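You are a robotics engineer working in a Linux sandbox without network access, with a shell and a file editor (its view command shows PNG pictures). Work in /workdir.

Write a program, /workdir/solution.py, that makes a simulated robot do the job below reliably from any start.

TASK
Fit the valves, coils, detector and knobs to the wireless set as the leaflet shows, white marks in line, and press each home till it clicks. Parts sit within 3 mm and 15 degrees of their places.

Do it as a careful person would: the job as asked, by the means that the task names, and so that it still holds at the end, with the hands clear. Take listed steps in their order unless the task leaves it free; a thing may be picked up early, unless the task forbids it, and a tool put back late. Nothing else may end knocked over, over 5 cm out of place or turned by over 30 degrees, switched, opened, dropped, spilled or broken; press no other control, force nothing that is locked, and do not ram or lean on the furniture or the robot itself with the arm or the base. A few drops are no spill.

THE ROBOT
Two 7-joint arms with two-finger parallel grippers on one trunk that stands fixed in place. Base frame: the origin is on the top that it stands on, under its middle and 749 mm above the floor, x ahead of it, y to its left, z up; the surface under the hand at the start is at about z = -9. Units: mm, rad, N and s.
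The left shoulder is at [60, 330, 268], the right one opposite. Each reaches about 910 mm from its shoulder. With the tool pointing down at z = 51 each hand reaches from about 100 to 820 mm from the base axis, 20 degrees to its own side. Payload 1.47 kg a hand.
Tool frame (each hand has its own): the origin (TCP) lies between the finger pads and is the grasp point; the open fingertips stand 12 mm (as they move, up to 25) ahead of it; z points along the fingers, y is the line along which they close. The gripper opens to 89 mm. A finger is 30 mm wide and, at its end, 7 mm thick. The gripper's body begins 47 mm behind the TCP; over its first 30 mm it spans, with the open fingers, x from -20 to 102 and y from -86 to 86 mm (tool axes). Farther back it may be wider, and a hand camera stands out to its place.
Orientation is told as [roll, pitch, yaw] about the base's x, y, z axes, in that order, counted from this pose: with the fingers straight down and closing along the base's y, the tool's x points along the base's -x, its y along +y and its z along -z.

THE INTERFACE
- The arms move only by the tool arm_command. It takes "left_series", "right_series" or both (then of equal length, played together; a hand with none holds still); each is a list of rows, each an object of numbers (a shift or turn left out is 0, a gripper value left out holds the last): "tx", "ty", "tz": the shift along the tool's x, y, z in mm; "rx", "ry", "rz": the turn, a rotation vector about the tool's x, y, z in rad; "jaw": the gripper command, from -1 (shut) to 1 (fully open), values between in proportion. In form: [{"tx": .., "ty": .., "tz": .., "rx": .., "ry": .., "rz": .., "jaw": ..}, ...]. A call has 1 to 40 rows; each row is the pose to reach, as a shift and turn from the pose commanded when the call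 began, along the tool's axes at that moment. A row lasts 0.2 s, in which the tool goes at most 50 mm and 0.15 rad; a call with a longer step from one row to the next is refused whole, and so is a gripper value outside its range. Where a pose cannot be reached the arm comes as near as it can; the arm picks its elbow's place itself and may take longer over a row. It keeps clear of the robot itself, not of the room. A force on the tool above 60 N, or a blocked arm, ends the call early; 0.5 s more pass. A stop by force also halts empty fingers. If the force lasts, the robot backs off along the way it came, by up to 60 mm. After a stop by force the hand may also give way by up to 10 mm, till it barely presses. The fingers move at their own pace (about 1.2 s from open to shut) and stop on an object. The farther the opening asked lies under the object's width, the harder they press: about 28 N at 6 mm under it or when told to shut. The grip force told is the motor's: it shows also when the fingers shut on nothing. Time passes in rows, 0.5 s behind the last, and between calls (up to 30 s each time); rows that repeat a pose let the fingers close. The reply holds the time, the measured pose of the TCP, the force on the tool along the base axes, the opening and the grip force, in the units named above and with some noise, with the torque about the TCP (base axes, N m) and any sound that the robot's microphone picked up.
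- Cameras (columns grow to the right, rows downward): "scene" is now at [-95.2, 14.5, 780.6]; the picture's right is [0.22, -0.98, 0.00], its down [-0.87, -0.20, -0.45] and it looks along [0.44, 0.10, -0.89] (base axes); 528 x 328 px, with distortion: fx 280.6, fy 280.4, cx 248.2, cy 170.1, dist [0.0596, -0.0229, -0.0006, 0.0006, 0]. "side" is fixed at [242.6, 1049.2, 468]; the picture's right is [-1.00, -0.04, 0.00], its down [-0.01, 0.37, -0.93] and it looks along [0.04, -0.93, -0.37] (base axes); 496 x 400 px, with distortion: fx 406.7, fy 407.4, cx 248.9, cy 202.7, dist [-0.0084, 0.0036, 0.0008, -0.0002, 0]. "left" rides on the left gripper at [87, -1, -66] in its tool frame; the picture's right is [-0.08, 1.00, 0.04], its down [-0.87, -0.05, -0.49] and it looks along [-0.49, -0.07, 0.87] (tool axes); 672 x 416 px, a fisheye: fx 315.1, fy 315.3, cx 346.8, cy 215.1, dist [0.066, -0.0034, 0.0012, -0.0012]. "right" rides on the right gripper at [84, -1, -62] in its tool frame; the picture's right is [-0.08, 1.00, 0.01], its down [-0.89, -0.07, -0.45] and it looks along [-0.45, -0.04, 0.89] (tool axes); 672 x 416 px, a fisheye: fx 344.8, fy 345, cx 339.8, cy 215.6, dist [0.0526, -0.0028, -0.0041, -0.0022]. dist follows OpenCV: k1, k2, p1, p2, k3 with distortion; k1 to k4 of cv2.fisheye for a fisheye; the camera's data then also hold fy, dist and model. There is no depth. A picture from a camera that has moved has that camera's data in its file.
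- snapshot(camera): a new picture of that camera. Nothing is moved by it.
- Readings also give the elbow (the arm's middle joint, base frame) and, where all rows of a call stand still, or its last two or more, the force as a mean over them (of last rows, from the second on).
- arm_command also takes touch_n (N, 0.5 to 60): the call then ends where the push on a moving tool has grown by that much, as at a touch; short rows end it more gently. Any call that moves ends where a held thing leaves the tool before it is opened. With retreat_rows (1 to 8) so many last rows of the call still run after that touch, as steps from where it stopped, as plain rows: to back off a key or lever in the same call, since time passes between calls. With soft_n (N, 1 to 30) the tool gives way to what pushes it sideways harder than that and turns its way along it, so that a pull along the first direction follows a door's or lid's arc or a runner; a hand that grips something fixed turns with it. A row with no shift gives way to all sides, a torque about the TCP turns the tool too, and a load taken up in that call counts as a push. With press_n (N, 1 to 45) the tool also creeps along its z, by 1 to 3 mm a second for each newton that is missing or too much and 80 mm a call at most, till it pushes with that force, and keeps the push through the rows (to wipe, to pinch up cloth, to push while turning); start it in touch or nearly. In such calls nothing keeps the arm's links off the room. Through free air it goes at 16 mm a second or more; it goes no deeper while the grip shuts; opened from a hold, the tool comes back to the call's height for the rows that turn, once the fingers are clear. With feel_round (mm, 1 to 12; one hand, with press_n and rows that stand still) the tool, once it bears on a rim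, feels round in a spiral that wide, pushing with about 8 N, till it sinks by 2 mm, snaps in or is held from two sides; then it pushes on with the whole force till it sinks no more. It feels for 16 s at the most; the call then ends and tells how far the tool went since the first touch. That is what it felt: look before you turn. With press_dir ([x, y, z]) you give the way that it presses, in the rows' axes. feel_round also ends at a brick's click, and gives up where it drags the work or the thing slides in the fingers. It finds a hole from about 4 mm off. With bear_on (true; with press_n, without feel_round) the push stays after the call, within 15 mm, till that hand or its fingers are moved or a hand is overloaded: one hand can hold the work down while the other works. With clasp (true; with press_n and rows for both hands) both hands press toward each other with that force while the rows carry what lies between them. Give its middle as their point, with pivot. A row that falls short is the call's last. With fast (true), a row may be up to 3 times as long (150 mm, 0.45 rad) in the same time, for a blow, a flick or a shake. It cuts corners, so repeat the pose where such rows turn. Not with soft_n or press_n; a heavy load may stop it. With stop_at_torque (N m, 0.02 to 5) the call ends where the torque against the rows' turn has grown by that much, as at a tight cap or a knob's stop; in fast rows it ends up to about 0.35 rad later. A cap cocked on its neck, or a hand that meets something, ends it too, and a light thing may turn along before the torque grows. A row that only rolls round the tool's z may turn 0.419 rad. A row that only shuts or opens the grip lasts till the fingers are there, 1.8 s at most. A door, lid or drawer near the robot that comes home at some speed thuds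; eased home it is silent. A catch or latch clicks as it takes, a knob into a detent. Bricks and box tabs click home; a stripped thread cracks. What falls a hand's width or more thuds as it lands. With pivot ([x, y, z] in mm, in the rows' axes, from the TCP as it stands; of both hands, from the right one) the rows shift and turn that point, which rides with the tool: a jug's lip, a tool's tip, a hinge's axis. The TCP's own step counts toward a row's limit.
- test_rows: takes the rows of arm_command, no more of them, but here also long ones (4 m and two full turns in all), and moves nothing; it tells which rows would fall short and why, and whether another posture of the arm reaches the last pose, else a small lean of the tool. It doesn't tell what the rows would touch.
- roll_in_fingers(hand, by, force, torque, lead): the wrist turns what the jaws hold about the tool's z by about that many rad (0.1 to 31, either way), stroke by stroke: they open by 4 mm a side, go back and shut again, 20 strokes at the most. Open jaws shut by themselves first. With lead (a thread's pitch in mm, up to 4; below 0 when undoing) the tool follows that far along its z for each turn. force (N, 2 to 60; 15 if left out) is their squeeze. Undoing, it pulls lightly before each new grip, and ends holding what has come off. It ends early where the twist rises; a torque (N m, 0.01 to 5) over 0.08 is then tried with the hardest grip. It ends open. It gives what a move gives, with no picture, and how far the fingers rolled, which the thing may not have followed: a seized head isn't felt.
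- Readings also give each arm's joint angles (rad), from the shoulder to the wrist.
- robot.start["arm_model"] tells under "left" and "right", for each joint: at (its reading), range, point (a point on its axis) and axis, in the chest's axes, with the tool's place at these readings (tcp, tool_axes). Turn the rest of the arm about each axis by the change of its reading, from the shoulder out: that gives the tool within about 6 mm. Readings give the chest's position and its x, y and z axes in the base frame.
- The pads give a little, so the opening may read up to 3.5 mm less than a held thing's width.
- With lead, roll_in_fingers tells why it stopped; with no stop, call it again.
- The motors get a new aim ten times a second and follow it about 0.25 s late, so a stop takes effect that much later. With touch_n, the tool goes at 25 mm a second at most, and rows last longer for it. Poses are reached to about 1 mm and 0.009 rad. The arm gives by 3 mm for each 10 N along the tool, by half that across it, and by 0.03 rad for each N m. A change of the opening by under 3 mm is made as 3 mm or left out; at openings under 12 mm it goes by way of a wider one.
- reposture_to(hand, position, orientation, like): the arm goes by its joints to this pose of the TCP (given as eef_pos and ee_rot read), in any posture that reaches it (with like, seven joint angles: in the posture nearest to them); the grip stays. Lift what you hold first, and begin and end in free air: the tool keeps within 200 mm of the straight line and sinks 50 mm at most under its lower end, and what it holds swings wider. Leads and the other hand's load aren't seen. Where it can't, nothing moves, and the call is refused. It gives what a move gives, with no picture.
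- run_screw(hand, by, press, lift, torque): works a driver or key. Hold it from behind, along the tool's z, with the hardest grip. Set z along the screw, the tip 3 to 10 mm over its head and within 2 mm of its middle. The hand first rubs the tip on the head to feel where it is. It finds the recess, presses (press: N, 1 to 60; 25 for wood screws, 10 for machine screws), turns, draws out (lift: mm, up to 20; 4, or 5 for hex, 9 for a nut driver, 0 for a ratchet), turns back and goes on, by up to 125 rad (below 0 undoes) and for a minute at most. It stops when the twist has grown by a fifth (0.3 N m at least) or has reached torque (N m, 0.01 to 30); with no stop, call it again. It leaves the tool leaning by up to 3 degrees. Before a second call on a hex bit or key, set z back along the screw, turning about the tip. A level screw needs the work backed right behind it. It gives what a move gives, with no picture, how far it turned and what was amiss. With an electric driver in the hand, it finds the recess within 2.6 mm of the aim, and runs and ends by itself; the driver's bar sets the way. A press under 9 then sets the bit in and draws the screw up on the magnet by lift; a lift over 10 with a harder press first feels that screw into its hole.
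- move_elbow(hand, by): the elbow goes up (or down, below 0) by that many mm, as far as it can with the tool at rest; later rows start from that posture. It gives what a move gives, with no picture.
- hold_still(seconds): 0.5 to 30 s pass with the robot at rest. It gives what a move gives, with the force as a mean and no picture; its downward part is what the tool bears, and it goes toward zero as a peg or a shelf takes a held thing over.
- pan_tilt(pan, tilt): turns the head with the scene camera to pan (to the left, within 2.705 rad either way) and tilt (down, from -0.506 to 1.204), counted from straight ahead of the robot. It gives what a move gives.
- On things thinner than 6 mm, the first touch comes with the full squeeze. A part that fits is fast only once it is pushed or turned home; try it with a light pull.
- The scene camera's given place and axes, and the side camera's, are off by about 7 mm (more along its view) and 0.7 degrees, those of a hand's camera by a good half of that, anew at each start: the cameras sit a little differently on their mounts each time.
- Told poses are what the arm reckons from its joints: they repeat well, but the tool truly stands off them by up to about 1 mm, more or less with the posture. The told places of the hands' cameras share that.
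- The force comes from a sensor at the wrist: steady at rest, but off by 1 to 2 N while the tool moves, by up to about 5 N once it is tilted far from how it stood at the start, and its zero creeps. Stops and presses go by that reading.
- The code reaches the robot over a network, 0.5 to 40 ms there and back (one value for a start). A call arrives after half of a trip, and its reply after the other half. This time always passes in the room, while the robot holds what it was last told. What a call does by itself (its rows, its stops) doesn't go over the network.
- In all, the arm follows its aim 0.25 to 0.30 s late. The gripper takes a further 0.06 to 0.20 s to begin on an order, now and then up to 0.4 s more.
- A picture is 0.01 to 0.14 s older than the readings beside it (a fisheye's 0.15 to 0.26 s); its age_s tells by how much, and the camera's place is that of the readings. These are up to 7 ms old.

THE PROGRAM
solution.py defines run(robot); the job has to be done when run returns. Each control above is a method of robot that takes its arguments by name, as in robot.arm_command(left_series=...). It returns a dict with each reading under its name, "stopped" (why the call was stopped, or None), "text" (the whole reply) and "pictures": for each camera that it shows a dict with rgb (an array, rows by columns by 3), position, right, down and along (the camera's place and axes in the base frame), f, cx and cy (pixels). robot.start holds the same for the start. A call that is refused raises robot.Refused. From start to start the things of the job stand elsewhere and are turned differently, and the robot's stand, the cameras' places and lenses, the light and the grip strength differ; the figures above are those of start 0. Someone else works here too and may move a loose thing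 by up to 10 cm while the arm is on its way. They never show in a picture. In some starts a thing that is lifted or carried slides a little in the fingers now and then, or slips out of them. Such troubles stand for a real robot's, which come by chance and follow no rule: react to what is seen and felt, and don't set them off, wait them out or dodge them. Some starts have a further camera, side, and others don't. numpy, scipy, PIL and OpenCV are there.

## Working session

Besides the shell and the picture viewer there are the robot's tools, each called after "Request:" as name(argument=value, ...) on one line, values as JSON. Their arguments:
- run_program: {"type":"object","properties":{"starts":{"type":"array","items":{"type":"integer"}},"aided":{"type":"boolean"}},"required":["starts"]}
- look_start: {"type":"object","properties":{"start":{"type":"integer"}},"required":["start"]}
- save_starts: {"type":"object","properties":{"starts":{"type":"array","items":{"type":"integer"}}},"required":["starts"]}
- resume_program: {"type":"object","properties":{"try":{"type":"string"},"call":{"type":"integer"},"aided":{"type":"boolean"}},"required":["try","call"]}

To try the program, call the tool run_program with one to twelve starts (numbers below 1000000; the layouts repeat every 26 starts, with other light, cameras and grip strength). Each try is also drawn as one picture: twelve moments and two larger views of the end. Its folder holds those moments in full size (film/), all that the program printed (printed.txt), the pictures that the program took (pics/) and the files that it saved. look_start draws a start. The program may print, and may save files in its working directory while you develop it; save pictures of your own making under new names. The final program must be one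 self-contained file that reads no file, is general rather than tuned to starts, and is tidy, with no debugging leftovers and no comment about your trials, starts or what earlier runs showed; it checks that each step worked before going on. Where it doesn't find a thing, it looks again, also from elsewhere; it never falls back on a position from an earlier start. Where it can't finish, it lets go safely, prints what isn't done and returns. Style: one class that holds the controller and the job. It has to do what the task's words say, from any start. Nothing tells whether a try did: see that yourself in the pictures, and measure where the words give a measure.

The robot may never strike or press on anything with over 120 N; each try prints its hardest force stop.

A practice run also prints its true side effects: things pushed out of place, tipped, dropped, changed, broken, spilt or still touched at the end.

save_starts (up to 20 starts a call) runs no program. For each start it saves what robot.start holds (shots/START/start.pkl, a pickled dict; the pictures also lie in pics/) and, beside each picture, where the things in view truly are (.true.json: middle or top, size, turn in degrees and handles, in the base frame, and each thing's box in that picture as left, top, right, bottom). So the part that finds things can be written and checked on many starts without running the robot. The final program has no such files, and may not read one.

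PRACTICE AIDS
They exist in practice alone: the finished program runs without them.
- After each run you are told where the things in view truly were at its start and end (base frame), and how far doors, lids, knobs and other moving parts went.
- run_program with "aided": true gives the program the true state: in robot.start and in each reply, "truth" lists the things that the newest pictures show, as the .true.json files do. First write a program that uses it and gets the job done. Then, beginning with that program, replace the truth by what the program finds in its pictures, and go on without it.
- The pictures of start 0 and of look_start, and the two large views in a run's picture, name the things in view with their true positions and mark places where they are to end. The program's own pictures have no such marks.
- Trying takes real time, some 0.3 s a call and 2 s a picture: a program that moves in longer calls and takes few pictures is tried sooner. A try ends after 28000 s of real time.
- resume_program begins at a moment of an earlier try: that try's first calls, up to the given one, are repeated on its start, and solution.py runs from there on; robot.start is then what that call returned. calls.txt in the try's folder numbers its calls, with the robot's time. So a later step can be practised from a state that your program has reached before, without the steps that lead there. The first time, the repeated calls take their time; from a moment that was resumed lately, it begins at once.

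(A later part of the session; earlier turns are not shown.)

```bash
cd /workdir; cat src/e_motion.py
```

```text
class WirelessSetJob:
    """The controller and the job. A step that fails raises RuntimeError."""

    def __init__(self, robot):
        self.robot = robot
        self.reading = robot.start
        self.arms = {hand: make_arm(robot.start, hand) for hand in HANDS}
        self.aim = {hand: self.tool(hand) for hand in HANDS}
        self.told_mount = {hand: inverse(self.tool(hand)) @ camera_pose(self.picture(hand))
                           for hand in HANDS}
        self.mount = dict(self.told_mount)
        self.random = np.random.default_rng(1)
        self.table = -5.0
        self.scale = 1.0
        self.deck = self.top = self.plan = None
        self.mishaps = []
        self.furniture = []
        self.parts = []
        self.views = []
        self.held = None

    # ------------------------------------------------------------ readings and calls

    def tool(self, hand):
        pose = shift(self.reading[hand + "_eef_pos"])
        pose[:3, :3] = Rotation.from_euler("xyz", self.reading[hand + "_ee_rot"]).as_matrix()
        return pose @ FINGERS_DOWN

    def posture(self, hand):
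        return np.array(self.reading[hand + "_joint angles"])

    def opening(self, hand):
        return float(np.clip(self.reading[hand + "_gripper_width"], 0, FULL_OPENING))

    def picture(self, camera):
        return self.robot.snapshot(camera=camera)["pictures"][camera]

    def force(self, hand):
        return np.array(self.reading.get(hand + "_mean force", self.reading[hand + "_contact_force"]))

    def call(self, control, **arguments):
        """Uses a control, keeps its readings and listens; returns why it stopped early, if it did."""
        self.reading = getattr(self.robot, control)(**arguments)
        hands = np.array([self.tool(hand) for hand in HANDS])
        for sound in self.reading.get("heard", "").split(", "):
            home = sound in ("snap", "click")
            parts = [part for part in self.parts if part.fitted != home]
            if parts and (home or sound == "pop"):
                min(parts, key=lambda part: norm((self.deck @ part.seat - hands)[:, :2, 3]).min()).fitted = home
        return self.reading["stopped"]

    def series(self, hand, poses):
        change = inverse(self.aim[hand]) @ poses
        rows = np.c_[change[:, :3, 3], rotation_of(change)].tolist()
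        return {hand + "_series": [dict(zip(("tx", "ty", "tz", "rx", "ry", "rz"), row)) for row in rows]}

    def follow(self, hand, poses, **options):
        """Leads the tool through some poses; returns why it stopped early, if it did."""
        stopped = self.call("arm_command", **self.series(hand, poses), **options)
        distance, angle = apart(self.tool(hand), poses[-1])
        strayed = max(distance, 100 * angle) > 3 + 1.2 * norm(self.force(hand))
        self.aim[hand] = self.tool(hand) if stopped or strayed or "press_n" in options else poses[-1]
        return stopped

    def move(self, hand, pose, step=40.0, rest=0, **options):
        """Moves the tool along a straight line and lets it rest there for so many rows."""
        change = inverse(self.aim[hand]) @ pose
        way, rotation = change[:3, 3], rotation_of(change)
        count = int(min(max(norm(way) / step, norm(rotation) / 0.12), 34)) + 1
        done = np.minimum(np.arange(1, count + rest + 1) / count, 1)[:, None]
        return self.follow(hand, self.aim[hand] @ shift(done * way) @ turn(done * rotation), **options)

    def rise(self, hand, height, **options):
        return self.move(hand, shift(height * Z) @ self.aim[hand], **options)

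    def set_jaw(self, hand, opening):
        jaw = float(np.clip(2 * opening / FULL_OPENING - 1, -1, 1))
        if self.call("arm_command", **{hand + "_series": [{"jaw": jaw}] * 2}):
            self.aim[hand] = self.tool(hand)

    # ------------------------------------------------------------ keeping clear

    def obstacles(self, hand, without=None):
        """All that this hand has to keep clear of while the other arm is parked."""
        other = OTHER[hand]
        places = forward(self.arms[other], PARKED[None])[1][0]
        found = trunk_obstacles(self.arms, self.reading["head pan, tilt"][0], berth=22)
        found.append(obstacle(other, capsule(places[1] - 60 * Z, places[3], 140)))
        found += self.furniture
        return found + [obstacle(part.name, apply(part.pose, part.hull)) for part in self.parts
                        if part.pose is not None and part is not without]

    def hand_cost(self, poses, balls, obstacles, margin=1.0):
        middles = apply(poses, balls[:, :3])
        cost = crowding(middles, balls[:, 3], balls[:, 4], obstacles, margin)
        lowest = (middles[..., 2] - 1.1 * balls[:, 3]).min(1)
        return np.where(lowest < self.table + margin, np.inf, cost)

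    def link_cost(self, hand, postures, obstacles, margin=1.0):
        """A cost for how near the links come to things; infinite where they would touch."""
        middles, radii, comfort = link_balls(*forward(self.arms[hand], postures)[1:])
        cost = crowding(middles, radii, comfort, [thing for thing in obstacles if thing.name != hand], margin)
        return np.where((middles[..., 2] - radii).min(1) < self.table + 10, np.inf, cost)

    def posture_cost(self, hand, postures):
        """A cost for awkward postures; infinite where the arm would meet itself or reach backward."""
        arm = self.arms[hand]
        tool, places, axes = forward(arm, postures)
        middles, radii, _ = link_balls(places, axes)
        wrist, camera = places[:, 5], (tool @ self.mount[hand])[:, None, :3, 3]
        from_column = norm((wrist - arm.points[0])[:, :2])
        room = np.minimum(postures - arm.limits[0], arm.limits[1] - postures)
        cost = 2 * (np.clip(1 - room / 0.2, 0, 1) ** 2).sum(1)
        cost += 3 * np.clip([-0.7, 0.9, 0.4] - postures[:, 1::2], 0, 0.8).sum(1)
        cost += 0.3 * postures[:, 2] ** 2 + 0.1 * postures[:, 4] ** 2
        cost += np.clip([170 - from_column, 50 - wrist[:, 0]], 0, None).sum(0) / 20
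        for failed_hand, failed in self.mishaps:
            cost += 5 * (failed_hand == hand) * np.exp(-(norm(postures - failed) / 0.5) ** 2)
        cramped = (from_column < 125) | (wrist[:, 0] < -20) | (postures[:, 3] > 2.95)
        return np.where(cramped | ((norm(middles - camera) - radii).min(1) < 25), np.inf, cost)

    def arm_cost(self, hand, postures, obstacles, margin=1.0):
        return self.link_cost(hand, postures, obstacles, margin) + self.posture_cost(hand, postures)

    def reach(self, hand, poses, balls, obstacles, above=0.0, margin=1.0):
        """For each pose a cost, and the posture that high above it from which to go down."""
        cost = self.hand_cost(poses, balls, obstacles, margin)
        postures = np.zeros((len(poses), 7))
        free = np.flatnonzero(np.isfinite(cost))
        if len(free):
            arm, tries = self.arms[hand], 3
            low = np.repeat(poses[free], tries, 0)
            found, good = solve_arm(arm, low, stock_seeds(arm, poses[free], tries), 10, 6)
            extra = np.where(good, self.arm_cost(hand, found, obstacles, margin), np.inf)
            best = extra.reshape(-1, tries).argmin(1) + tries * np.arange(len(free))
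            found, extra = found[best], extra[best]
            if above:
                high = shift(above * Z) @ poses[free]
                found, good = solve_arm(arm, high, found, 4)
                extra = np.where(good, np.maximum(extra, self.arm_cost(hand, found, obstacles, margin)), np.inf)
                extra += 3 * np.isinf(self.hand_cost(shift(2 * RUNG * Z) @ high, balls, obstacles, margin))
                cost[free] = np.maximum(cost[free], self.hand_cost(high, balls, obstacles, margin))
            cost[free] += extra
            postures[free] = found
        return cost, postures

    def balls_for(self, hand, part):
        """The gripper as it closes on a part or lets it go."""
        return hand_balls(part.grips.width + 2 * PLAY, part.grips.width, self.mount[hand])

    def balls_now(self, hand):
        """The gripper as it is now, with what it holds."""
        balls = hand_balls(self.opening(hand), self.opening(hand), self.mount[hand])
        if self.held and self.held.hand == hand:
            load = apply(self.held.grip, self.held.part.hull)
            balls = np.r_[balls, np.c_[load, np.tile([0, 5], (len(load), 1))]]
        return balls

    # ------------------------------------------------------------ travelling

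    def way_is_free(self, hand, a, b, balls, obstacles, least):
        """Whether the arm keeps so far clear between two postures, and farther away from its ends."""
        postures = np.linspace(a, b, int(max(abs(b - a) * [40, 40, 30, 30, 20, 20, 8])) + 3)
        poses = forward(self.arms[hand], postures)[0]
        gone = norm(postures[:, None] - [a, b]).min(1)
        margin = np.minimum(least + 70 * gone, 38)
        return (poses[:, 2, 3].max() < 580 and poses[:, 0, 3].min() > poses[[0, -1], 0, 3].min(initial=0) - 30
                and np.isfinite(self.hand_cost(poses, balls, obstacles, margin)).all()
                and np.isfinite(self.link_cost(hand, postures, obstacles, margin / 2)).all()
                and np.isfinite(self.posture_cost(hand, postures))[gone > 0.2].all())

    def ladder(self, hand, posture, balls, obstacles):
        """A posture and those straight above it, as far as the tool is free to rise."""
        arm, rungs = self.arms[hand], [posture]
        pose = forward(arm, posture[None])[0]
        while len(rungs) < 8 and pose[0, 2, 3] < 480:
            pose = shift(RUNG * Z) @ pose
            found, good = solve_arm(arm, pose, rungs[-1:], 5)
            cost = self.hand_cost(pose, balls, obstacles, -2) + self.link_cost(hand, found, obstacles, -6)
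            if not good[0] or np.isinf(cost[0]):
                break
            rungs.append(found[0])
        return rungs

    def routes(self, hand, goal):
        """Yields free routes to a posture, each as a height to rise and postures to pass."""
        arm, obstacles, ends = self.arms[hand], self.obstacles(hand), (self.posture(hand), goal)
        balls = slimmed(self.balls_now(hand), forward(arm, np.array(ends))[0], obstacles)
        ladders = [self.ladder(hand, end, balls, obstacles) for end in ends]
        for least in 14, 0:
            trees = [[(RUNG * i, [rung]) for i, rung in enumerate(ladder)] for ladder in ladders]
            for (rise, a), (_, b) in sorted(itertools.product(*trees), key=lambda pair: pair[0][0] + pair[1][0]):
                if self.way_is_free(hand, a[0], b[0], balls, obstacles, least):
                    yield rise, b
            for spread in np.linspace(0.03, 0.5, 300):
                (rise, a), (drop, b) = (tree[self.random.integers(len(tree))] for tree in trees)
                via = a[-1] + self.random.random() * (b[-1] - a[-1])
                via[0] -= self.random.random() * max(via[0], 0)
                via[1:6] += self.random.random() * self.random.integers(2, size=5) * (PARKED - via)[1:6]
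                via = np.clip(via + self.random.normal(0, spread, 7), *(arm.limits + [[0.1], [-0.1]]))
                if (not self.way_is_free(hand, via, via, balls, obstacles, 30)
                        or self.posture_cost(hand, via[None])[0] > 2 + 10 * spread):
                    continue
                from_a, from_b = (self.way_is_free(hand, end[-1], via, balls, obstacles, least) for end in (a, b))
                if from_a and from_b:
                    yield rise, a[1:] + [via] + b[::-1]
                trees[0] += [(rise, a + [via])] * bool(from_a and len(a) < 10 * spread)
                trees[1] += [(drop, b + [via])] * bool(from_b and len(b) < 10 * spread)

    def glide(self, hand, goal):
        """Leads the tool along the way that it takes when the joints go evenly to a posture."""
        start = self.posture(hand)
        poses = forward(self.arms[hand], np.linspace(start, goal, int(abs(goal - start).sum() / 0.04) + 2))[0]
        for stretch in np.array_split(poses, len(poses) // 40 + 1):
            if "short by" in self.robot.test_rows(**self.series(hand, stretch))["text"]:
                return None
            stopped = self.follow(hand, stretch)
            if stopped:
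                return stopped
        return None

    def swing(self, hand, goal):
        """Goes to a posture in hops in which the tool goes nearly straight; tells if it got there."""
        postures = np.linspace(self.posture(hand), goal, 13)
        poses = forward(self.arms[hand], postures)[0]
        path = poses[:, :3, 3]
        bulge = norm(path - np.linspace(path[0], path[-1], 13)).max()
        if bulge > 110 or path[:, 2].min() < path[[0, -1], 2].min() - 30:
            if not self.swing(hand, postures[6]):
                return False
        try:
            stopped = self.call("reposture_to", hand=hand, position=path[-1].tolist(), like=goal.tolist(),
                                orientation=roll_pitch_yaw(poses[-1] @ FINGERS_DOWN).tolist())
        except self.robot.Refused:
            stopped = self.glide(hand, goal)
        self.aim[hand] = self.tool(hand)
        if stopped:
            raise RuntimeError(f"the {hand} arm {stopped}")
        return apart(self.tool(hand), poses[-1], 100 * X)[0] < 10

    def travel(self, hand, goal):
        """Brings an arm to a posture through free air."""
        if abs(goal - PARKED)[:6].max() > 0:
            self.park(OTHER[hand])
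        pose = forward(self.arms[hand], goal[None])[0][0]
        for failures in range(4):
            height, postures = next(itertools.islice(self.routes(hand, goal), 2 * failures, None), (0, []))
            if not postures:
                break
            if height:
                self.rise(hand, height)
            if all(self.swing(hand, posture) for posture in postures):
                if postures[-1] is not goal:
                    self.move(hand, pose, step=25)
                if apart(self.tool(hand), pose)[0] < 8:
                    return
                break
        self.mishaps.append((hand, goal))
        raise RuntimeError(f"the {hand} arm finds no way to its goal")

    def park(self, hand):
        now = self.posture(hand)
        if abs(now - PARKED)[:6].max() > 0.35:
            self.travel(hand, np.r_[PARKED[:6], np.clip(now[6], -2.8, 2.8)])

    def viewpoints(self, hand, target, ways, distance, rolls=circle(8)):
        """Costs and postures for seeing a target along each way, the picture turned by each roll."""
        ways, downs = np.repeat(unit(ways), len(rolls), 0), np.tile(heading(rolls), (len(ways), 1))
        cameras = frame(downs, ways, target - distance * ways) @ turn(deg(-8) * X)
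        cost, postures = self.reach(hand, cameras @ inverse(self.mount[hand]), self.balls_now(hand),
                                    self.obstacles(hand), margin=15)
        for thing in self.obstacles(hand):
            if distance_to(thing.faces, target) > 5:
                cost[hidden_by(thing.faces, target, cameras[:, :3, 3])] = np.inf
        return cost + 0.4 * abs(postures - self.posture(hand)).max(1), postures
```

```bash
cd /workdir; cat src/f_look.py
```

```text
    # ------------------------------------------------------------ finding things

    def calibrate(self, views, deck, scale, reaches):
        """Takes over the deck's pose, the scale and the cameras' mounts if the views bear them out."""
        mounts, deck, scale, share = calibrate(views, self.mount, deck, scale, reaches)
        if share > 0.6:
            self.mount, self.deck, self.scale = mounts, deck, scale
            self.table = deck[2, 3] - DECK_HEIGHT * scale
        for view in views:
            view.camera = view.tool @ self.mount[view.hand]
        return share > 0.6

    def find_set(self):
        plan = floor_plan(self.views, (0, -750), (950, 750), next(self.floors()), 5, above=70)
        poses = shift((self.table + DECK_HEIGHT) * Z) @ turn(np.outer(circle(90), Z))
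        found = [(score, pose, scale) for scale in (0.96, 1.04)
                 for score, pose in matches(plan, scaled(set_model(), scale), poses, 10)]
        found.sort(key=lambda match: -match[0])
        return any(self.calibrate(self.views, pose @ turn(flip * Z), scale, (10, 8, 6, 4, 3, 2))
                   for flip in (0, np.pi) for _, pose, scale in found)

    def fixed_furniture(self):
        """The set with what stands out of its deck, and the leaflet."""
        shapes = [box(-DECK_HEIGHT / 2 * Z, (350, 180, DECK_HEIGHT))]
        shapes += [piece.points for piece in set_model() if piece.faces is not None]
        shapes += [lathe([(3, 0), (3, 14.3)], at, sides=6) for at in (*DIALS, SMALL_SHAFT)]
        found = [obstacle("set", apply(self.deck, self.scale * shape)) for shape in shapes]
        leaflet = leaflet_shape(shared_features(self.views), self.table)
        return found + ([] if leaflet is None else [obstacle("leaflet", leaflet)])

    def sightings(self, thing, plans, close_views=()):
        """Where some plans show a thing, as (belief up to 1, pose), checked in the best views of each spot."""
        floor, covers = plans[0].floor, plans[0].covers
        guesses, found = [], []
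        if thing.pose is not None and -5 < apply(thing.pose, thing.hull)[:, 2].min() - floor.height < 35:
            guesses.append((plans[0], 0.55, thing.pose))
        for poses in thing.rests:
            poses = shift(floor.height * Z) @ poses
            height = apply(poses[0], thing.model[0].points)[:, 2].max()
            plan = min(plans, key=lambda plan: abs(plan.points[0, 0, 2] - height))
            guesses += [(plan, score, pose) for score, pose in matches(plan, thing.model, poses, 9)
                        if score > 0.2 and not self.in_block(thing, pose)][:4]
        for plan, score, pose in guesses:
            spot = norm(plan.points - apply(pose, thing.middle)).argmin()
            best = np.argsort(-plan.worth.reshape(len(plan.views), -1)[:, spot])[:4]
            views = close_views or [plan.views[i] for i in best]
            if close_views:
                pose, share = settle_askew(views, thing, pose, floor, covers)
            else:
                pose, share = settle(views, thing.model, pose, covers)
            middle = apply(pose, thing.middle)
            if (all(distance_to(cover.faces, middle) > 0 for cover in covers)
                    and has_colour(views, thing.model[0], pose) and not self.in_block(thing, pose)):
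                found.append((score * share, pose))
                thing.dbg2 = getattr(thing, 'dbg2', []) + [(score, share, pose)]  # DEV
        return found

    def floors(self):
        """What a part may lie on: the table top and the deck."""
        yield Record(name="table", height=self.table, sides=self.top, tone=np.zeros(3))
        sides = faces_of(apply(self.deck, self.scale * box(0, np.array([326, 156, 1])))[:, :2])
        yield Record(name="set", height=self.deck[2, 3], sides=sides, tone=np.array(TONES["deck"]))

    def find_all(self, things, covers):
        """Gives each thing the place in the survey that shows it best and is not taken."""
        plans = [floor_plan(self.views, (-60, -820), (1020, 820), next(self.floors()), pitch, covers, above)
                 for pitch, above in ((3, 15), (4, 75))]
        found = [(belief, thing, pose) for thing in things
                 for belief, pose in self.sightings(thing, plans)]
        for belief, thing, pose in sorted(found, key=lambda sighting: -sighting[0]):
            thing.dbg = getattr(thing, 'dbg', []) + [(belief, apply(pose, thing.middle), self.taken(thing, pose))]  # DEV
            if belief > 0.2 and thing.pose is None and not self.taken(thing, pose):
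                thing.pose = pose
        self.plan = plans[0]

    def look(self, hand):
        """A new view from where the hand is, once it has come to rest."""
        self.call("hold_still", seconds=0.5)
        picture = self.picture(hand)
        tool = camera_pose(picture) @ inverse(self.told_mount[hand])
        self.aim[hand] = tool
        view = make_view(picture, hand, tool, self.opening(hand), self.mount[hand])
        if self.plan:
            pixels = project(view, self.plan.points[::3, ::3])
            bare = (self.plan.seen & (norm(self.plan.tones) < 0.1))[::3, ::3] & in_frame(view, pixels)
            bare &= sample(uncovered(view, self.furniture, 3), pixels) > 0.9
            if bare.any():
                view.cast = np.median(tone(sample(view.rgb, pixels))[bare], 0)
        return view

    def look_at(self, hands, target, ways, distance, rolls=circle(8)):
        """A view of a target along the handiest of some ways, or None if no hand gets there."""
        for _ in range(3):
            options = [(cost, hand, posture) for hand in hands for cost, posture
                       in zip(*self.viewpoints(hand, target, ways, distance, rolls))]
            cost, hand, posture = min(options, key=lambda option: option[0])
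            if np.isinf(cost):
                distance += 50
                continue
            try:
                self.travel(hand, posture)
            except RuntimeError:
                continue
            return self.look(hand)
        return None

    def survey(self, offset=(0, 0, 0)):
        """Takes new views of the whole table."""
        views = []
        for hand in HANDS:
            foot = self.arms[hand].points[0] * (1, 1, 0)
            for x, y, roll in SURVEY:
                target = np.array([x, y * SIDE[hand], 0.0]) + offset
                eye = foot + unit(target - foot) * np.clip(norm(target - foot), 300, 640) + 440 * Z
                eye[0] = max(eye[0], 190)
                for turns in ([0], [-30, 30, -60, 60]):
                    rolls = SIDE[hand] * deg(roll + np.array(turns))
                    views.append(self.look_at([hand], target, [target - eye], norm(target - eye), rolls))
                    if views[-1]:
                        break
        if not any(views):
            raise RuntimeError("no hand can look round")
        self.views = [view for view in views if view]
        even_out(self.views)

    def views_of_set(self, hands):
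        views = [self.look_at([hand], self.deck[:3, 3], 0.6 * heading(side + deg([-30, 0, 30])) - Z, 250)
                 for hand in hands for side in circle(3)]
        return [view for view in views if view]

    def take_stock(self):
        """Finds the table, the set, the leaflet, the wooden blocks and the parts."""
        self.furniture = [obstacle("unknown", box(900 * X, (1400, 2400, 570)))]
        for hand in HANDS:
            self.rise(hand, max(350 - self.tool(hand)[2, 3], 0))
        for offset in (0, 0, 0), (60, 60, 0), (-40, -80, 0):
            self.survey(offset)
            self.top = table_top(plan_view(self.views, (-50, -900), (1150, 900), self.table, 10))
            if self.find_set():
                break
        else:
            raise RuntimeError("the set is nowhere to be seen")
        self.furniture = self.fixed_furniture()
        self.views += self.views_of_set(HANDS[::-1])
        self.calibrate(self.views, self.deck, self.scale, (5, 3, 2, 2))
        even_out(self.views)
        self.furniture = self.fixed_furniture()
        for block in make_blocks(self.scale):
            self.find_all([block], self.covers() + self.furniture[-1:])
            if block.pose is not None:
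                self.furniture.append(obstacle("block", apply(block.pose, block.hull)))
        self.parts = make_parts(self.scale)
        self.find_all(self.parts, self.covers())

    def covers(self):
        """What may hide a loose part."""
        fitted = [obstacle(part.name, apply(part.pose, part.hull)) for part in self.parts if part.fitted]
        plates = [obstacle("plate", box(arm.points[0] * (1, 1, 0) - 10 * Z, (168, 124, 20)))
                  for arm in self.arms.values()]
        return (trunk_obstacles(self.arms, self.reading["head pan, tilt"][0]) + plates + fitted
                + [thing for thing in self.furniture if thing.name in ("set", "leaflet")])

    def in_block(self, thing, pose):
        """Whether a thing would lie inside a wooden block, whose holes look much like knobs."""
        return any(distance_to(block.faces, apply(pose, thing.middle) - 3 * Z) < 0
                   for block in self.furniture if block.name == "block")

    def taken(self, thing, pose):
        """Whether another part is known to lie where this thing seems to."""
        return any(norm(apply(part.pose, part.middle) - apply(pose, thing.middle)) < 25
                   for part in self.parts if part.pose is not None and part is not thing)

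    def ranked(self, part, sightings, near, radius):
        """Sightings of a part, best first; doubtful are those far off and those where the fingers missed it."""
        found = []
        for belief, pose in sightings:
            middle = apply(pose, part.middle)
            doubt = 0.25 * norm(middle - near) / radius + (0.1 if part.astray else 0.01) * times_missed(part, middle)
            if not self.taken(part, pose):
                found.append((belief - doubt, pose))
        print("spot", part.name, [(round(b, 2), round(norm(apply(p, part.middle) - near)), round(p[2, 2], 2)) for b, p in sorted(found, key=lambda s: -s[0])[:3]])  # DEV
        return sorted(found, key=lambda sighting: -sighting[0])

    def spot(self, part, distance, radius, least):
        """Looks from two sides at where a part is thought to be; gives the poses that the views bear out."""
        near, part.views = apply(part.pose, part.middle), []
        for slopes in (0.1, 0.45), (0.45, 0.8):
            slopes = (0.75,) if part.kind == "valve" and stands(part) else slopes
            ways = unit(np.vstack([slope * heading(circle(6)) - Z for slope in slopes]))
            for view in part.views:
                ways = ways[ways @ unit(near - view.camera[:3, 3]) < 0.88]
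            part.views += filter(None, [self.look_at(HANDS, near, ways, distance)])
        if not part.views:
            return []
        plans = [floor_plan(part.views[:1], near - radius, near + radius, floor, 2.5, self.covers())
                 for floor in itertools.islice(self.floors(), 1 + part.astray)]
        for other in self.parts:
            if other is not part and other.pose is not None and not other.fitted:
                was = apply(other.pose, other.middle)
                found = self.ranked(other, self.sightings(other, plans[:1]), was, 250) if norm(was - near) < 120 else []
                if found and found[0][0] > 0.45:
                    other.pose = found[0][1]
        found = [sighting for plan in plans for sighting in self.sightings(part, [plan], part.views)]
        return [pose for belief, pose in self.ranked(part, found, near, radius) if belief > least - 0.06 * part.astray]

    def leads(self, part):
        """Yields poses in which a part may lie: as last known, somewhere round there, anywhere on the table."""
        if part.pose is not None:
            yield part.pose
            yield from self.spot(part, 330, 300, 0.12)[:2]
        for _ in range(2):
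            part.pose = None
            self.survey(self.random.uniform(-50, 50, 3) * (1, 1, 0))
            self.find_all([other for other in self.parts if other.pose is None], self.covers())
            if part.pose is not None:
                yield part.pose
            if part.astray:
                yield from self.deck @ shift(np.outer((-90, 90), X)) @ part.rests[0][0]

    def locate(self, part):
        """Finds a part anew from close by."""
        for lead in self.leads(part):
            part.pose = lead
            found = self.spot(part, 210, 170, 0.25)
            if found:
                part.pose = found[0]
                print("located", off(part, part.pose))  # DEV
                return
        part.pose = None
        raise LookupError("it is nowhere to be seen")

    def read_mark(self, part):
        """Turns an upright part's pose to where its white mark is, looking from more sides if need be."""
        target = apply(part.pose, 20 * Z)
        first = target - part.views[0].camera[:3, 3]
        for side in deg([180, 90, 270, 0, 135, 225, 315, 45, 0]) + np.arctan2(first[1], first[0]):
            angle, plainness = mark_angle(part.views, part, part.pose, self.scale)
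            print("mark", np.degrees(angle), plainness)  # DEV
            if plainness > 0.2:
                part.pose = part.pose @ turn(angle * Z)
                return
            ways = np.vstack([slope * heading(side + deg([-12, 12])) - Z for slope in (0.85, 0.6)])
            view = self.look_at(HANDS, target, ways, 190)
            if view:
                self.confirm(part, view)
        raise RuntimeError("its white mark is not to be seen")

    def find_foot(self, part):
        """Tells the two ends of the small knob apart by the hole in its foot."""
        ends = [part.pose, part.pose @ turn(np.pi * X, part.middle)]
        for _ in range(2):
            for view, (pose, other) in itertools.product(part.views, (ends, ends[::-1])):
                if unit((pose - view.camera)[:3, 3]) @ pose[:3, 2] > 0.45:
                    part.pose = pose if shows_hole(view, pose) else other
                    return
            ways = np.outer((-1, -0.7, 0.7, 1), part.pose[:3, 2]) - Z
            part.views += filter(None, [self.look_at(HANDS, apply(part.pose, part.middle), ways, 190)])

    def confirm(self, part, view):
        """Checks that a part still lies where it did, and measures its pose more closely."""
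        covers = self.covers()
        pose, share = settle([view], part.model, part.pose, covers)
        print("confirm", share, apart(pose, part.pose, part.middle))  # DEV
        if share < 0.35 or apart(pose, part.pose, part.middle)[0] > 10:
            raise RuntimeError("it is no longer where it was")
        part.views.append(view)
        both, common = settle(part.views, part.model, part.pose, covers)
        if common > share - 0.2:
            pose = fit([view], part.model, both, (1, 1, 0.02, 5e-4, 5e-4, 0.02), (5, 3, 3), covers)[0]
        else:
            part.views = [view]
        print("  both", common, apart(pose, both, part.middle), "low", apply(pose, part.hull)[:, 2].min() - self.table, pose[2, :3], off(part, pose))  # DEV
        part.pose = pose

    def follow_set(self, view):
        """Measures how the set has shifted; if it has been moved far, looks for it anew."""
        before = self.deck
        covers = [thing for thing in self.covers() if thing.name != "set"]
        covers.append(obstacle("load", apply(view.tool @ self.held.grip, self.held.part.hull)))
        deck, share = max((fit([view], scaled(set_model(), self.scale), before,
                               (3, 3, 0.05, 1e-5, 1e-5, 0.01), reaches, covers)
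                           for reaches in ((5, 3, 2), (18, 12, 8, 5, 3, 2))), key=lambda found: found[1])
        print("deck", share, (deck - self.deck)[:3, 3])  # DEV
        lost = share < 0.3
        if share > 0.62:
            self.deck = deck
        elif lost and not self.calibrate(self.views_of_set([view.hand]), before, self.scale, (8, 5, 3, 2)):
            self.survey()
            self.find_set()
        change = self.deck @ inverse(before)
        self.furniture = [obstacle("set", apply(change, thing.points)) if thing.name == "set" else thing
                          for thing in self.furniture]
        for part in self.parts:
            if part.fitted:
                part.pose = change @ part.pose
        if lost:
            self.held.part.misses += 1
            raise RuntimeError("the set did not show where it had stood")
        return change
```

```bash
cd /workdir; cat src/g_plan.py
```

```text
    # ------------------------------------------------------------ planning a transfer

    def margin(self):
        """The least room for the fingers: a grip is chosen with some to spare for how it turns out."""
        return -1.0 if self.held else 1.5

    def grip_costs(self, hand, part, poses, grips, above):
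        """Costs and postures (poses by grips) for holding a part at each pose by each grip."""
        tools = (poses[:, None] @ grips).reshape(-1, 4, 4)
        balls = self.balls_for(hand, part)
        cost, postures = np.full(len(tools), np.inf), np.zeros((len(tools), 7))
        level = (abs(tools[:, 2, 1]) < 0.52) & (tools[:, 2, 2] < 0.1)
        cost[level], postures[level] = self.reach(hand, tools[level], balls, self.obstacles(hand, part),
                                                  above, self.margin())
        cost += 12 * tools[:, 2, 1] ** 2
        return cost.reshape(len(poses), len(grips)), postures.reshape(len(poses), len(grips), 7)

    def seats(self, part):
        """The poses in which a part is rightly fitted."""
        count = 1 if part.marked else 4 if part.kind == "knob" else 2
        return self.deck @ part.seat @ turn(np.outer(circle(count), Z))

    def seat_costs(self, hand, part, grips):
        """As grip_costs, for pressing a part home: best from straight above, with its mark in view."""
        cost, postures = self.grip_costs(hand, part, self.seats(part), grips, part.entry + LIFT)
        cost += 3.3 * np.clip(np.arccos(np.clip(-grips[:, 2, 2], -1, 1)) - 0.15, 0, 2)
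        if part.kind == "valve":
            cost += 1.5 * (1 + grips[:, 1, 0])
        if part.kind == "knob":
            cost += 4 * (grips[:, 2, 2] > -0.5)
        return cost, postures

    def room(self, part, points):
        """How far points lie from the table's edge and from everything but the part."""
        gaps = [distance_to(thing.faces, points) for thing in self.obstacles("left", part)]
        return np.min(gaps + [-40 - distance_to(self.top, points[..., :2])], 0)

    def free_spots(self, part, count=12):
        """Bare places on the table, near the part and its seat but spread out, and their costs."""
        known = np.concatenate([thing.points for thing in self.obstacles("left") if thing.low[2] < 30])
        places = self.plan.points[::8, ::8].reshape(-1, 3)
        mottled = np.uint8(~self.plan.seen | (norm(self.plan.tones) > 0.25))
        bare = cv2.distanceTransform(1 - mottled, cv2.DIST_L2, 3)[::8, ::8].ravel() * self.plan.pitch
        among = 50 - distance_to(faces_of(known[:, :2]), places[:, :2])
        room = np.min([bare, among, self.room(part, places)], 0)
        detour = norm(places - part.pose[:3, 3]) + norm(places - self.seats(part)[0, :3, 3])
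        cramped = np.clip([110 - room, 0.6 * (260 - places[:, 0])], 0, None).sum(0)
        cost = np.where(room > 45, detour / 500 + cramped / 40, np.inf)
        spots, left = [], cost.copy()
        while len(spots) < count and np.isfinite(left.min()):
            spots.append(left.argmin())
            left[norm(places - places[spots[-1]]) < 90] = np.inf
        return places[spots] * (1, 1, 0) + self.table * Z, cost[spots]

    def onward_costs(self, part, poses):
        """For poses in which a part rests alike, roughly the cost of bringing it from each to its seat."""
        usual, lying = part.grip_kinds[0], poses[0, 2, 2] < 0.9
        onward, tools = np.full(len(poses), 18.0), poses[0] @ usual.poses
        for hand in HANDS:
            clear = self.hand_cost(tools, self.balls_for(hand, part), [], 1.5) == 0
            fitting = clear & (abs(tools[:, 2, 1]) < 0.14)
            grips = usual.poses[fitting]
            seating = 11 + 5 * np.maximum(grips[:, 2, 2], -0.7)
            if not (part.marked and lying):
                seating = np.minimum(seating + 4, self.seat_costs(hand, part, grips)[0].min(0))
            seating += usual.cost[fitting]
            few = varied(grips, seating)
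            taking = self.grip_costs(hand, part, poses, grips[few], LIFT)[0]
            onward = np.minimum(onward, (taking + seating[few]).min(1, initial=np.inf))
        return onward

    def stopovers(self, part):
        """For each way to put a part down, the poses in which to do so and the costs of going on."""
        spots, spot_cost = self.free_spots(part)
        places = (shift(spots)[:, None] @ turn(np.outer(circle(8), Z))).reshape(-1, 4, 4)
        for (rest, *_), tilt in itertools.zip_longest(part.rests, part.rocks):
            if apply(rest, part.hull)[:, 2].min() > 1 or rest[2, 2] < -0.9 < part.pose[2, 2]:
                continue
            onward = self.onward_costs(part, places @ rest).reshape(-1, 8)
            if part.marked and rest[2, 2] > 0.9:
                onward[:] = onward.mean(1, keepdims=True)
            cost = (onward + spot_cost[:, None]).ravel() + 2 + 3 * part.moves
            yield places @ rest, cost
            if tilt:
                yield places @ resting(part.hull, tilt, [0]), cost + 2

    def drags(self, part, rolls):
        """The best moves along the table that bring a part nearer or into the open."""
        hull = apply(part.pose, part.hull)
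        angle, length = grid(circle(32), (30, 60, 100, 150, 220)).T
        moves = length[:, None] * heading(angle + np.arctan2(*part.pose[1::-1, 2]))
        swept = np.array([self.room(part, hull + share * moves[:, None]).min(1) for share in np.linspace(0, 1, 12)])
        stretch = np.min([norm(hull.mean(0) + moves - arm.points[0]) for arm in self.arms.values()], 0)
        cost = (np.maximum(stretch, 720) - np.minimum(swept[-1], 90) + (0.3 + rolls * abs(np.sin(angle))) * length) / 40
        free = np.flatnonzero(swept.min(0) > np.minimum(swept[0], 4) - 2)
        if not len(free) or hull[:, 2].max() > self.table + 55:
            return []
        cost = cost[free] + self.onward_costs(part, shift(moves[free]) @ part.pose)
        return moves[free[np.argsort(cost)[:16]]]

    def holds_on(self, part):
        """For each hand, the grips by which it can take a part (or holds it), their costs and postures."""
        if self.held:
            hand = self.held.hand
            return [(hand, inverse(self.held.grip)[None], np.zeros(1), self.posture(hand)[None])]
        found = []
        for hand in HANDS:
            (cost,), (postures,) = self.grip_costs(hand, part, part.pose[None], part.grips.poses, LIFT)
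            good = np.isfinite(cost)
            if good.any():
                found.append((hand, part.grips.poses[good], (cost + part.grips.cost)[good], postures[good]))
        return found

    def plan_transfer(self, part):
        """The best way to bring a part to its seat, or else to a spot from which that can be done."""
        def consider(hand, grips, taking, starts, goals, cost, postures, final):
            cost = cost + taking + 0.1 * abs(postures - starts).max(2)
            if cost.size:
                goal, grip = np.unravel_index(cost.argmin(), cost.shape)
                plans.append(Record(cost=cost.min(), taking=taking[grip], hand=hand, grip=grips[grip],
                                    goal=goals[goal] @ (np.eye(4) if final else squaring(grips)[grip]),
                                    over_part=starts[grip], over_goal=postures[goal, grip], final=final))
                plans[-1].dbg = round(np.degrees(np.arccos(-grips[grip][2, 2].clip(-1, 1)))), round(float(taking[grip]), 1)  # DEV

        holds, plans = self.holds_on(part), [Record(cost=np.inf, taking=np.inf)]
        if stands(part) or not part.marked:
            for hold in holds:
                cost, postures = self.seat_costs(hold[0], part, hold[1])
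                consider(*hold, self.seats(part), cost + 3 * max(part.misses - 1, 0) ** 2, postures, True)
        if holds and min(plan.cost for plan in plans) > 6:
            for (goals, onward), (hand, grips, taking, starts) in itertools.product(self.stopovers(part), holds):
                squared = squaring(grips) @ grips
                tools = goals[0] @ squared
                laying = self.hand_cost(tools, self.balls_for(hand, part), [], self.margin())
                laying += 6 * np.clip(tools[:, 2, 2] + 0.7, 0, 1) ** 2
                few = varied(squared, taking + laying)
                cost, postures = self.grip_costs(hand, part, goals, squared[few], LIFT)
                cost += onward[:, None] + laying[few]
                consider(hand, grips[few], taking[few], starts[few], goals, cost, postures, False)
        return min(plans, key=lambda plan: plan.cost)
```

```bash
cd /workdir; cat src/h_job.py
```

```text
    # ------------------------------------------------------------ handling a part

    def holds(self, hand, part, slack=np.inf):
        return abs(self.opening(hand) - part.grips.width) < slack and self.reading[hand + "_gripper_force"] > 3

    def at_seat(self, part):
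        distance, angle = apart(part.pose, self.seats(part))
        return bool(((distance < 3) & (angle < deg(15))).any())

    def take(self, part):
        """Finds a part and picks it up, or first drags it clear if it lies too close to something."""
        self.locate(part)
        if part.name == "small knob":
            self.find_foot(part)
        part.grips = part.grip_kinds[-1 if part.pose[2, 2] < -0.7 else 0]
        if part.marked and stands(part):
            self.read_mark(part)
        plan = self.plan_transfer(part)
        keep(self, part)  # DEV
        if plan.taking > 11 + 9 * part.moves:
            part.missed_at.append(apply(part.pose, part.middle))
            if self.drag(part):
                return
        if np.isinf(plan.cost):
            raise RuntimeError("no hand can take it where it lies")
        print("PLAN", part.name, plan.hand, plan.final, round(plan.cost, 1), plan.dbg, part.pose[:3, 3], plan.goal[:3, 3])  # DEV
        hand = plan.hand
        self.set_jaw(hand, part.grips.width + 2 * PLAY)
        self.travel(hand, plan.over_part)
        self.confirm(part, self.look(hand))
        tool = part.pose @ plan.grip
        self.move(hand, shift(40 * Z) @ tool, step=15)
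        touched = self.move(hand, tool, step=8, touch_n=7)
        if apart(self.tool(hand), tool)[0] < 3.5:
            if touched:
                self.rise(hand, 1)
            self.set_jaw(hand, part.grips.width - 9)
        if not self.holds(hand, part, slack=4.5):
            self.mishaps.append((hand, plan.over_part))
            part.missed_at.append(apply(part.pose, part.middle))
            self.set_jaw(hand, part.grips.width + 2 * PLAY)
            raise RuntimeError("the fingers missed it")
        grip = inverse(self.tool(hand)) @ part.pose
        grip[1, 3] = inverse(plan.grip)[1, 3]
        self.held = Record(hand=hand, part=part, grip=grip)
        if part.astray and self.rise(hand, 12, step=2, touch_n=7):
            part.missed_at.append(apply(part.pose, part.middle))
            part.fitted = self.at_seat(part)
            self.let_go(part.pose)
            raise RuntimeError("it does not come away")
        self.rise(hand, LIFT, step=12)
        self.measure_grip(self.look(hand))

    def touch(self, part, points, move):
        """Sets the shut fingertips on a point, best the first, so that they can go on by a move; gives the hand."""
        options = []
        for hand, (index, point) in itertools.product(HANDS, enumerate(points)):
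            tools, fall = shift(point) @ fingertip_poses(), (point[2] - self.table - 5) * move.any()
            balls, others = hand_balls(0, 0, self.mount[hand]), self.obstacles(hand, part)
            beside = point[2] < self.table + 6
            cost, postures = self.reach(hand, tools, balls, self.obstacles(hand) if beside else others, LIFT)
            for share in 0.5, 1:
                good = np.isfinite(cost)
                later = self.reach(hand, shift(share * (move - fall * Z)) @ tools[good], balls, others)[0]
                cost[good] = np.maximum(cost[good], later)
            cost += 15 * (1 + tools[:, 2, 2]) + 1.5 * index
            options.append((cost.min(), hand, postures[cost.argmin()], tools[cost.argmin()]))
        cost, hand, posture, tool = min(options, key=lambda option: option[0])
        if np.isinf(cost):
            return None
        self.set_jaw(hand, 0)
        self.travel(hand, posture)
        self.mishaps.append((hand, posture))
        self.move(hand, shift(15 * Z) @ tool, step=8, touch_n=4)
        self.move(hand, shift(-8 * Z) @ tool, step=1.5, touch_n=3)
        return hand

    def drag(self, part):
        """Draws a part nearer or into the open with the shut fingertips; tells if it could.

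        They bear on top of it, or rake it from behind if it would roll or has not followed them before.
        """
        hull, middle, waist = apply(part.pose, part.hull), apply(part.pose, part.middle), part.grips.waist
        along = {"coil": (waist, 18, 2 * waist - 18), "valve": (14, waist)}.get(part.kind, [14])
        on_top = apply(part.pose, np.outer(along, Z))
        on_top[:, 2] = hull[:, 2].max()
        on_top[0, 2] -= 8 * (part.kind == "coil")
        rolls = part.kind in ("knob", "valve") and abs(part.pose[2, 2]) < 0.7
        for move in self.drags(part, rolls):
            points, way = on_top, unit(move)
            if rolls and abs(way @ part.pose[:3, 2]) < 0.97 or times_missed(part, middle) % 2 == 0:
                points = middle - np.outer(((middle - hull) @ way).max() + np.array([9, 20, 33]), way)
                points[:, 2], move = self.table + 5, min(norm(move) + 10, 70) * way
            hand = self.touch(part, points, move)
            if hand:
                say("drag" if points is on_top else "rake", part.name, move.round(), self.aim[hand][:3, 2])  # DEV
                self.move(hand, shift(move) @ self.aim[hand], step=4, press_n=5 if points is on_top else 3,
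                          press_dir=(-self.aim[hand][2, :3]).tolist())
                self.rise(hand, LIFT)
                part.pose, part.moves = shift(move) @ part.pose, part.moves + 0.3
                return True
        return False

    def measure_grip(self, view):
        """Checks how the part lies in the fingers, and finds it anew if it has slid or swung in them."""
        held, part = self.held, self.held.part
        if not self.holds(held.hand, part):
            raise RuntimeError("it slipped out of the fingers")
        was = view.tool @ held.grip  # DEV
        pose = pose_in_hand(view, part, held.grip)
        if part.kind == "valve" and stands(part):
            angle, plainness = mark_angle([view], part, pose, self.scale)
            print("  mark in hand", np.degrees(angle), plainness)  # DEV
            if plainness > 0.3:
                pose = pose @ turn(angle * Z)
        print("grip", (inverse(view.tool) @ pose - held.grip)[:3, 3], np.degrees(rotation_of(inverse(view.tool) @ pose @ inverse(held.grip))), off(part, pose))  # DEV
        dump("grip", view, part, was, pose, self.deck, self.scale)  # DEV
        held.grip = inverse(view.tool) @ pose

    def let_go(self, pose):
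        """Opens the fingers on a part that now rests in a pose, and lifts them clear."""
        hand, part, self.held = self.held.hand, self.held.part, None
        part.pose = pose
        self.set_jaw(hand, part.grips.width + 2 * PLAY)
        self.rise(hand, LIFT, step=12)

    def deliver(self, part):
        """Carries the held part to its seat, or to a spot from which it can be taken better."""
        plan = self.plan_transfer(part)
        if np.isinf(plan.cost):
            self.put_away()
            raise RuntimeError("there is no place to bring it to")
        print("GOAL", part.name, plan.final, round(plan.cost, 1), plan.goal[:3, 3])  # DEV
        self.travel(plan.hand, plan.over_goal)
        view = self.look(plan.hand)
        self.measure_grip(view)
        if plan.final:
            self.insert(part, plan.hand, self.follow_set(view) @ plan.goal)
        else:
            self.set_down(part, plan.hand, plan.goal)

    def set_down(self, part, hand, goal):
        tool = goal @ inverse(self.held.grip)
        if self.move(hand, shift(8 * Z) @ tool, step=8, touch_n=5):
            self.furniture.append(obstacle("unknown", box(goal[:3, 3], np.full(3, 40))))
            raise RuntimeError("something lies where it was to be put down")
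        self.move(hand, shift(-5 * Z) @ tool, step=1, touch_n=3)
        part.moves, part.misses, part.astray = part.moves + 1, 0, False
        self.let_go(goal)

    def press(self, part, hand, home, idle):
        """Presses down ever harder, giving way sideways, till the part clicks or the fingers slide.

        Gives how far the tool has stayed above the height at which the part would be home.
        """
        for _ in range(30):
            force = self.force(hand) - idle
            left = self.tool(hand)[2, 3] - home
            if part.fitted or left < -4.5 or force[2] > (48 if left < 7 else 22):
                break
            if self.move(hand, shift(np.r_[0.15 * force[:2], -1.5]) @ self.aim[hand], rest=2):
                break
        say("PRESS", part.name, part.fitted, round(force[2]), round(left, 1)) if not part.fitted else print("PRESS", part.name, force, left)  # DEV
        self.move(hand, self.tool(hand), step=4)
        return left

    def line_up(self, hand, tool):
        """Brings the tool to a pose close by, making up for what the arm falls short."""
        for _ in range(3):
            self.move(hand, tool, step=4, rest=1)
            self.aim[hand] = self.tool(hand)
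            if norm((self.aim[hand] - tool)[:2, 3]) < 0.5:
                break

    def feel_in(self, part, hand, tool):
        """Sets the held part lightly on its seat, on one spot after another, till it sinks in."""
        for offset in probes() @ frame(tool[:3, 1], Z, 0)[:3, :2].T:
            self.line_up(hand, shift(offset + (part.entry + 4) * Z) @ tool)
            self.move(hand, shift(offset + (part.entry - 6) * Z) @ tool, step=1.5, touch_n=5)
            depth = part.entry + (tool - self.tool(hand))[2, 3]
            print("probe", offset[:2], round(depth, 1))  # DEV
            if depth > 3.5:
                return True
            self.rise(hand, 5, step=4)
            if depth < -3.5:
                break
        return False

    def insert(self, part, hand, goal):
        """Lines the held part up over its seat, feels it in and presses it home."""
        if part.kind == "valve":
            goal = goal @ turn(deg((0, 5, -5)[part.misses % 3]) * Z)
        self.move(hand, shift((part.entry + HOVER) * Z) @ goal @ inverse(self.held.grip), step=12, touch_n=7)
        view, idle = self.look(hand), self.force(hand)
        self.measure_grip(view)
        goal = self.follow_set(view) @ goal
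        tool = goal @ inverse(self.held.grip)
        left = self.press(part, hand, tool[2, 3], idle) if self.feel_in(part, hand, tool) else part.entry
        if left > 7 and not part.fitted:
            part.misses += 1
            raise RuntimeError("it did not find its way in")
        part.seated = True
        self.let_go(goal)

    def press_from_above(self, part):
        """Presses a part that sits in its seat but has not clicked, with the shut fingertips."""
        part.seated, part.astray = False, True
        top = apply(part.pose, part.hull[:, 2].max() * Z)
        hand = self.touch(part, [top], np.zeros(3))
        if not hand:
            raise RuntimeError("no hand can press it")
        fingertips = apply(self.tool(hand), grid((-15, 15), (-7, 7), [tip_ahead(0)]))[:, 2].min()
        self.press(part, hand, self.tool(hand)[2, 3] + top[2] - fingertips, self.force(hand))
        self.rise(hand, LIFT)
        if not part.fitted:
            raise RuntimeError("it does not click")

    def floor_under(self, part, pose):
        """The pose in which a part comes to lie if it sinks straight down from a pose."""
        height = max((floor.height for floor in self.floors() if distance_to(floor.sides, pose[:2, 3]) < 10),
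                     default=self.table)
        return shift((height - apply(pose, part.hull)[:, 2].min()) * Z) @ pose

    def back_off(self):
        """After a failed step: gives up a part that has left the fingers, and lifts a low hand."""
        held = self.held
        if held and not self.holds(held.hand, held.part):
            held.part.astray = True
            self.let_go(self.floor_under(held.part, self.tool(held.hand) @ held.grip))
        for hand in HANDS:
            if self.tool(hand)[2, 3] < 180:
                self.rise(hand, 40, step=12)

    def put_away(self):
        """Lowers the held part till it rests on something, and lets it go."""
        hand, part, grip = self.held.hand, self.held.part, self.held.grip
        self.move(hand, self.floor_under(part, self.tool(hand) @ grip) @ inverse(grip), step=8, touch_n=4)
        part.astray = True
        self.let_go(self.tool(hand) @ grip)

    # ------------------------------------------------------------ the whole job

    def next_step(self, part):
        if self.held:
            self.deliver(part)
        elif part.seated:
            self.press_from_above(part)
        else:
            self.take(part)

    def fit_part(self, part):
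        """Takes one step after another with a part till it has clicked home, or leaves it be."""
        for _ in range(16):
            if part.fitted:
                break
            try:
                self.next_step(part)
            except LookupError as trouble:
                say("LOST", part.name, repr(trouble)[:90])  # DEV
                part.trouble = trouble
                break
            except (RuntimeError, ValueError, self.robot.Refused) as trouble:
                say("TROUBLE", part.name, str(trouble)[:90] if isinstance(trouble, RuntimeError) else _tb.format_exc()[-600:])  # DEV
                self.troubles = getattr(self, "troubles", 0) + 1  # DEV
                part.trouble = trouble
                self.back_off()
                assert self.troubles < 14, "stuck"  # DEV
        if self.held:
            self.put_away()

    def withdraw(self):
        """Parks the arms; one that finds no way there is lifted clear."""
        for hand in HANDS:
            try:
                self.park(hand)
            except RuntimeError:
                self.rise(hand, 60)

    def run(self):
        try:
            self.take_stock()
            for part in 2 * self.parts:
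                self.fit_part(part)
        except (RuntimeError, self.robot.Refused) as trouble:
            print(f"The job is not done: {trouble}.")
        self.withdraw()
        for part in self.parts:
            if not part.fitted:
                print(f"The {part.name} is not fitted: {part.trouble}.")
                say("NOT FITTED", part.name)  # DEV


def run(robot):
    WirelessSetJob(robot).run()
```

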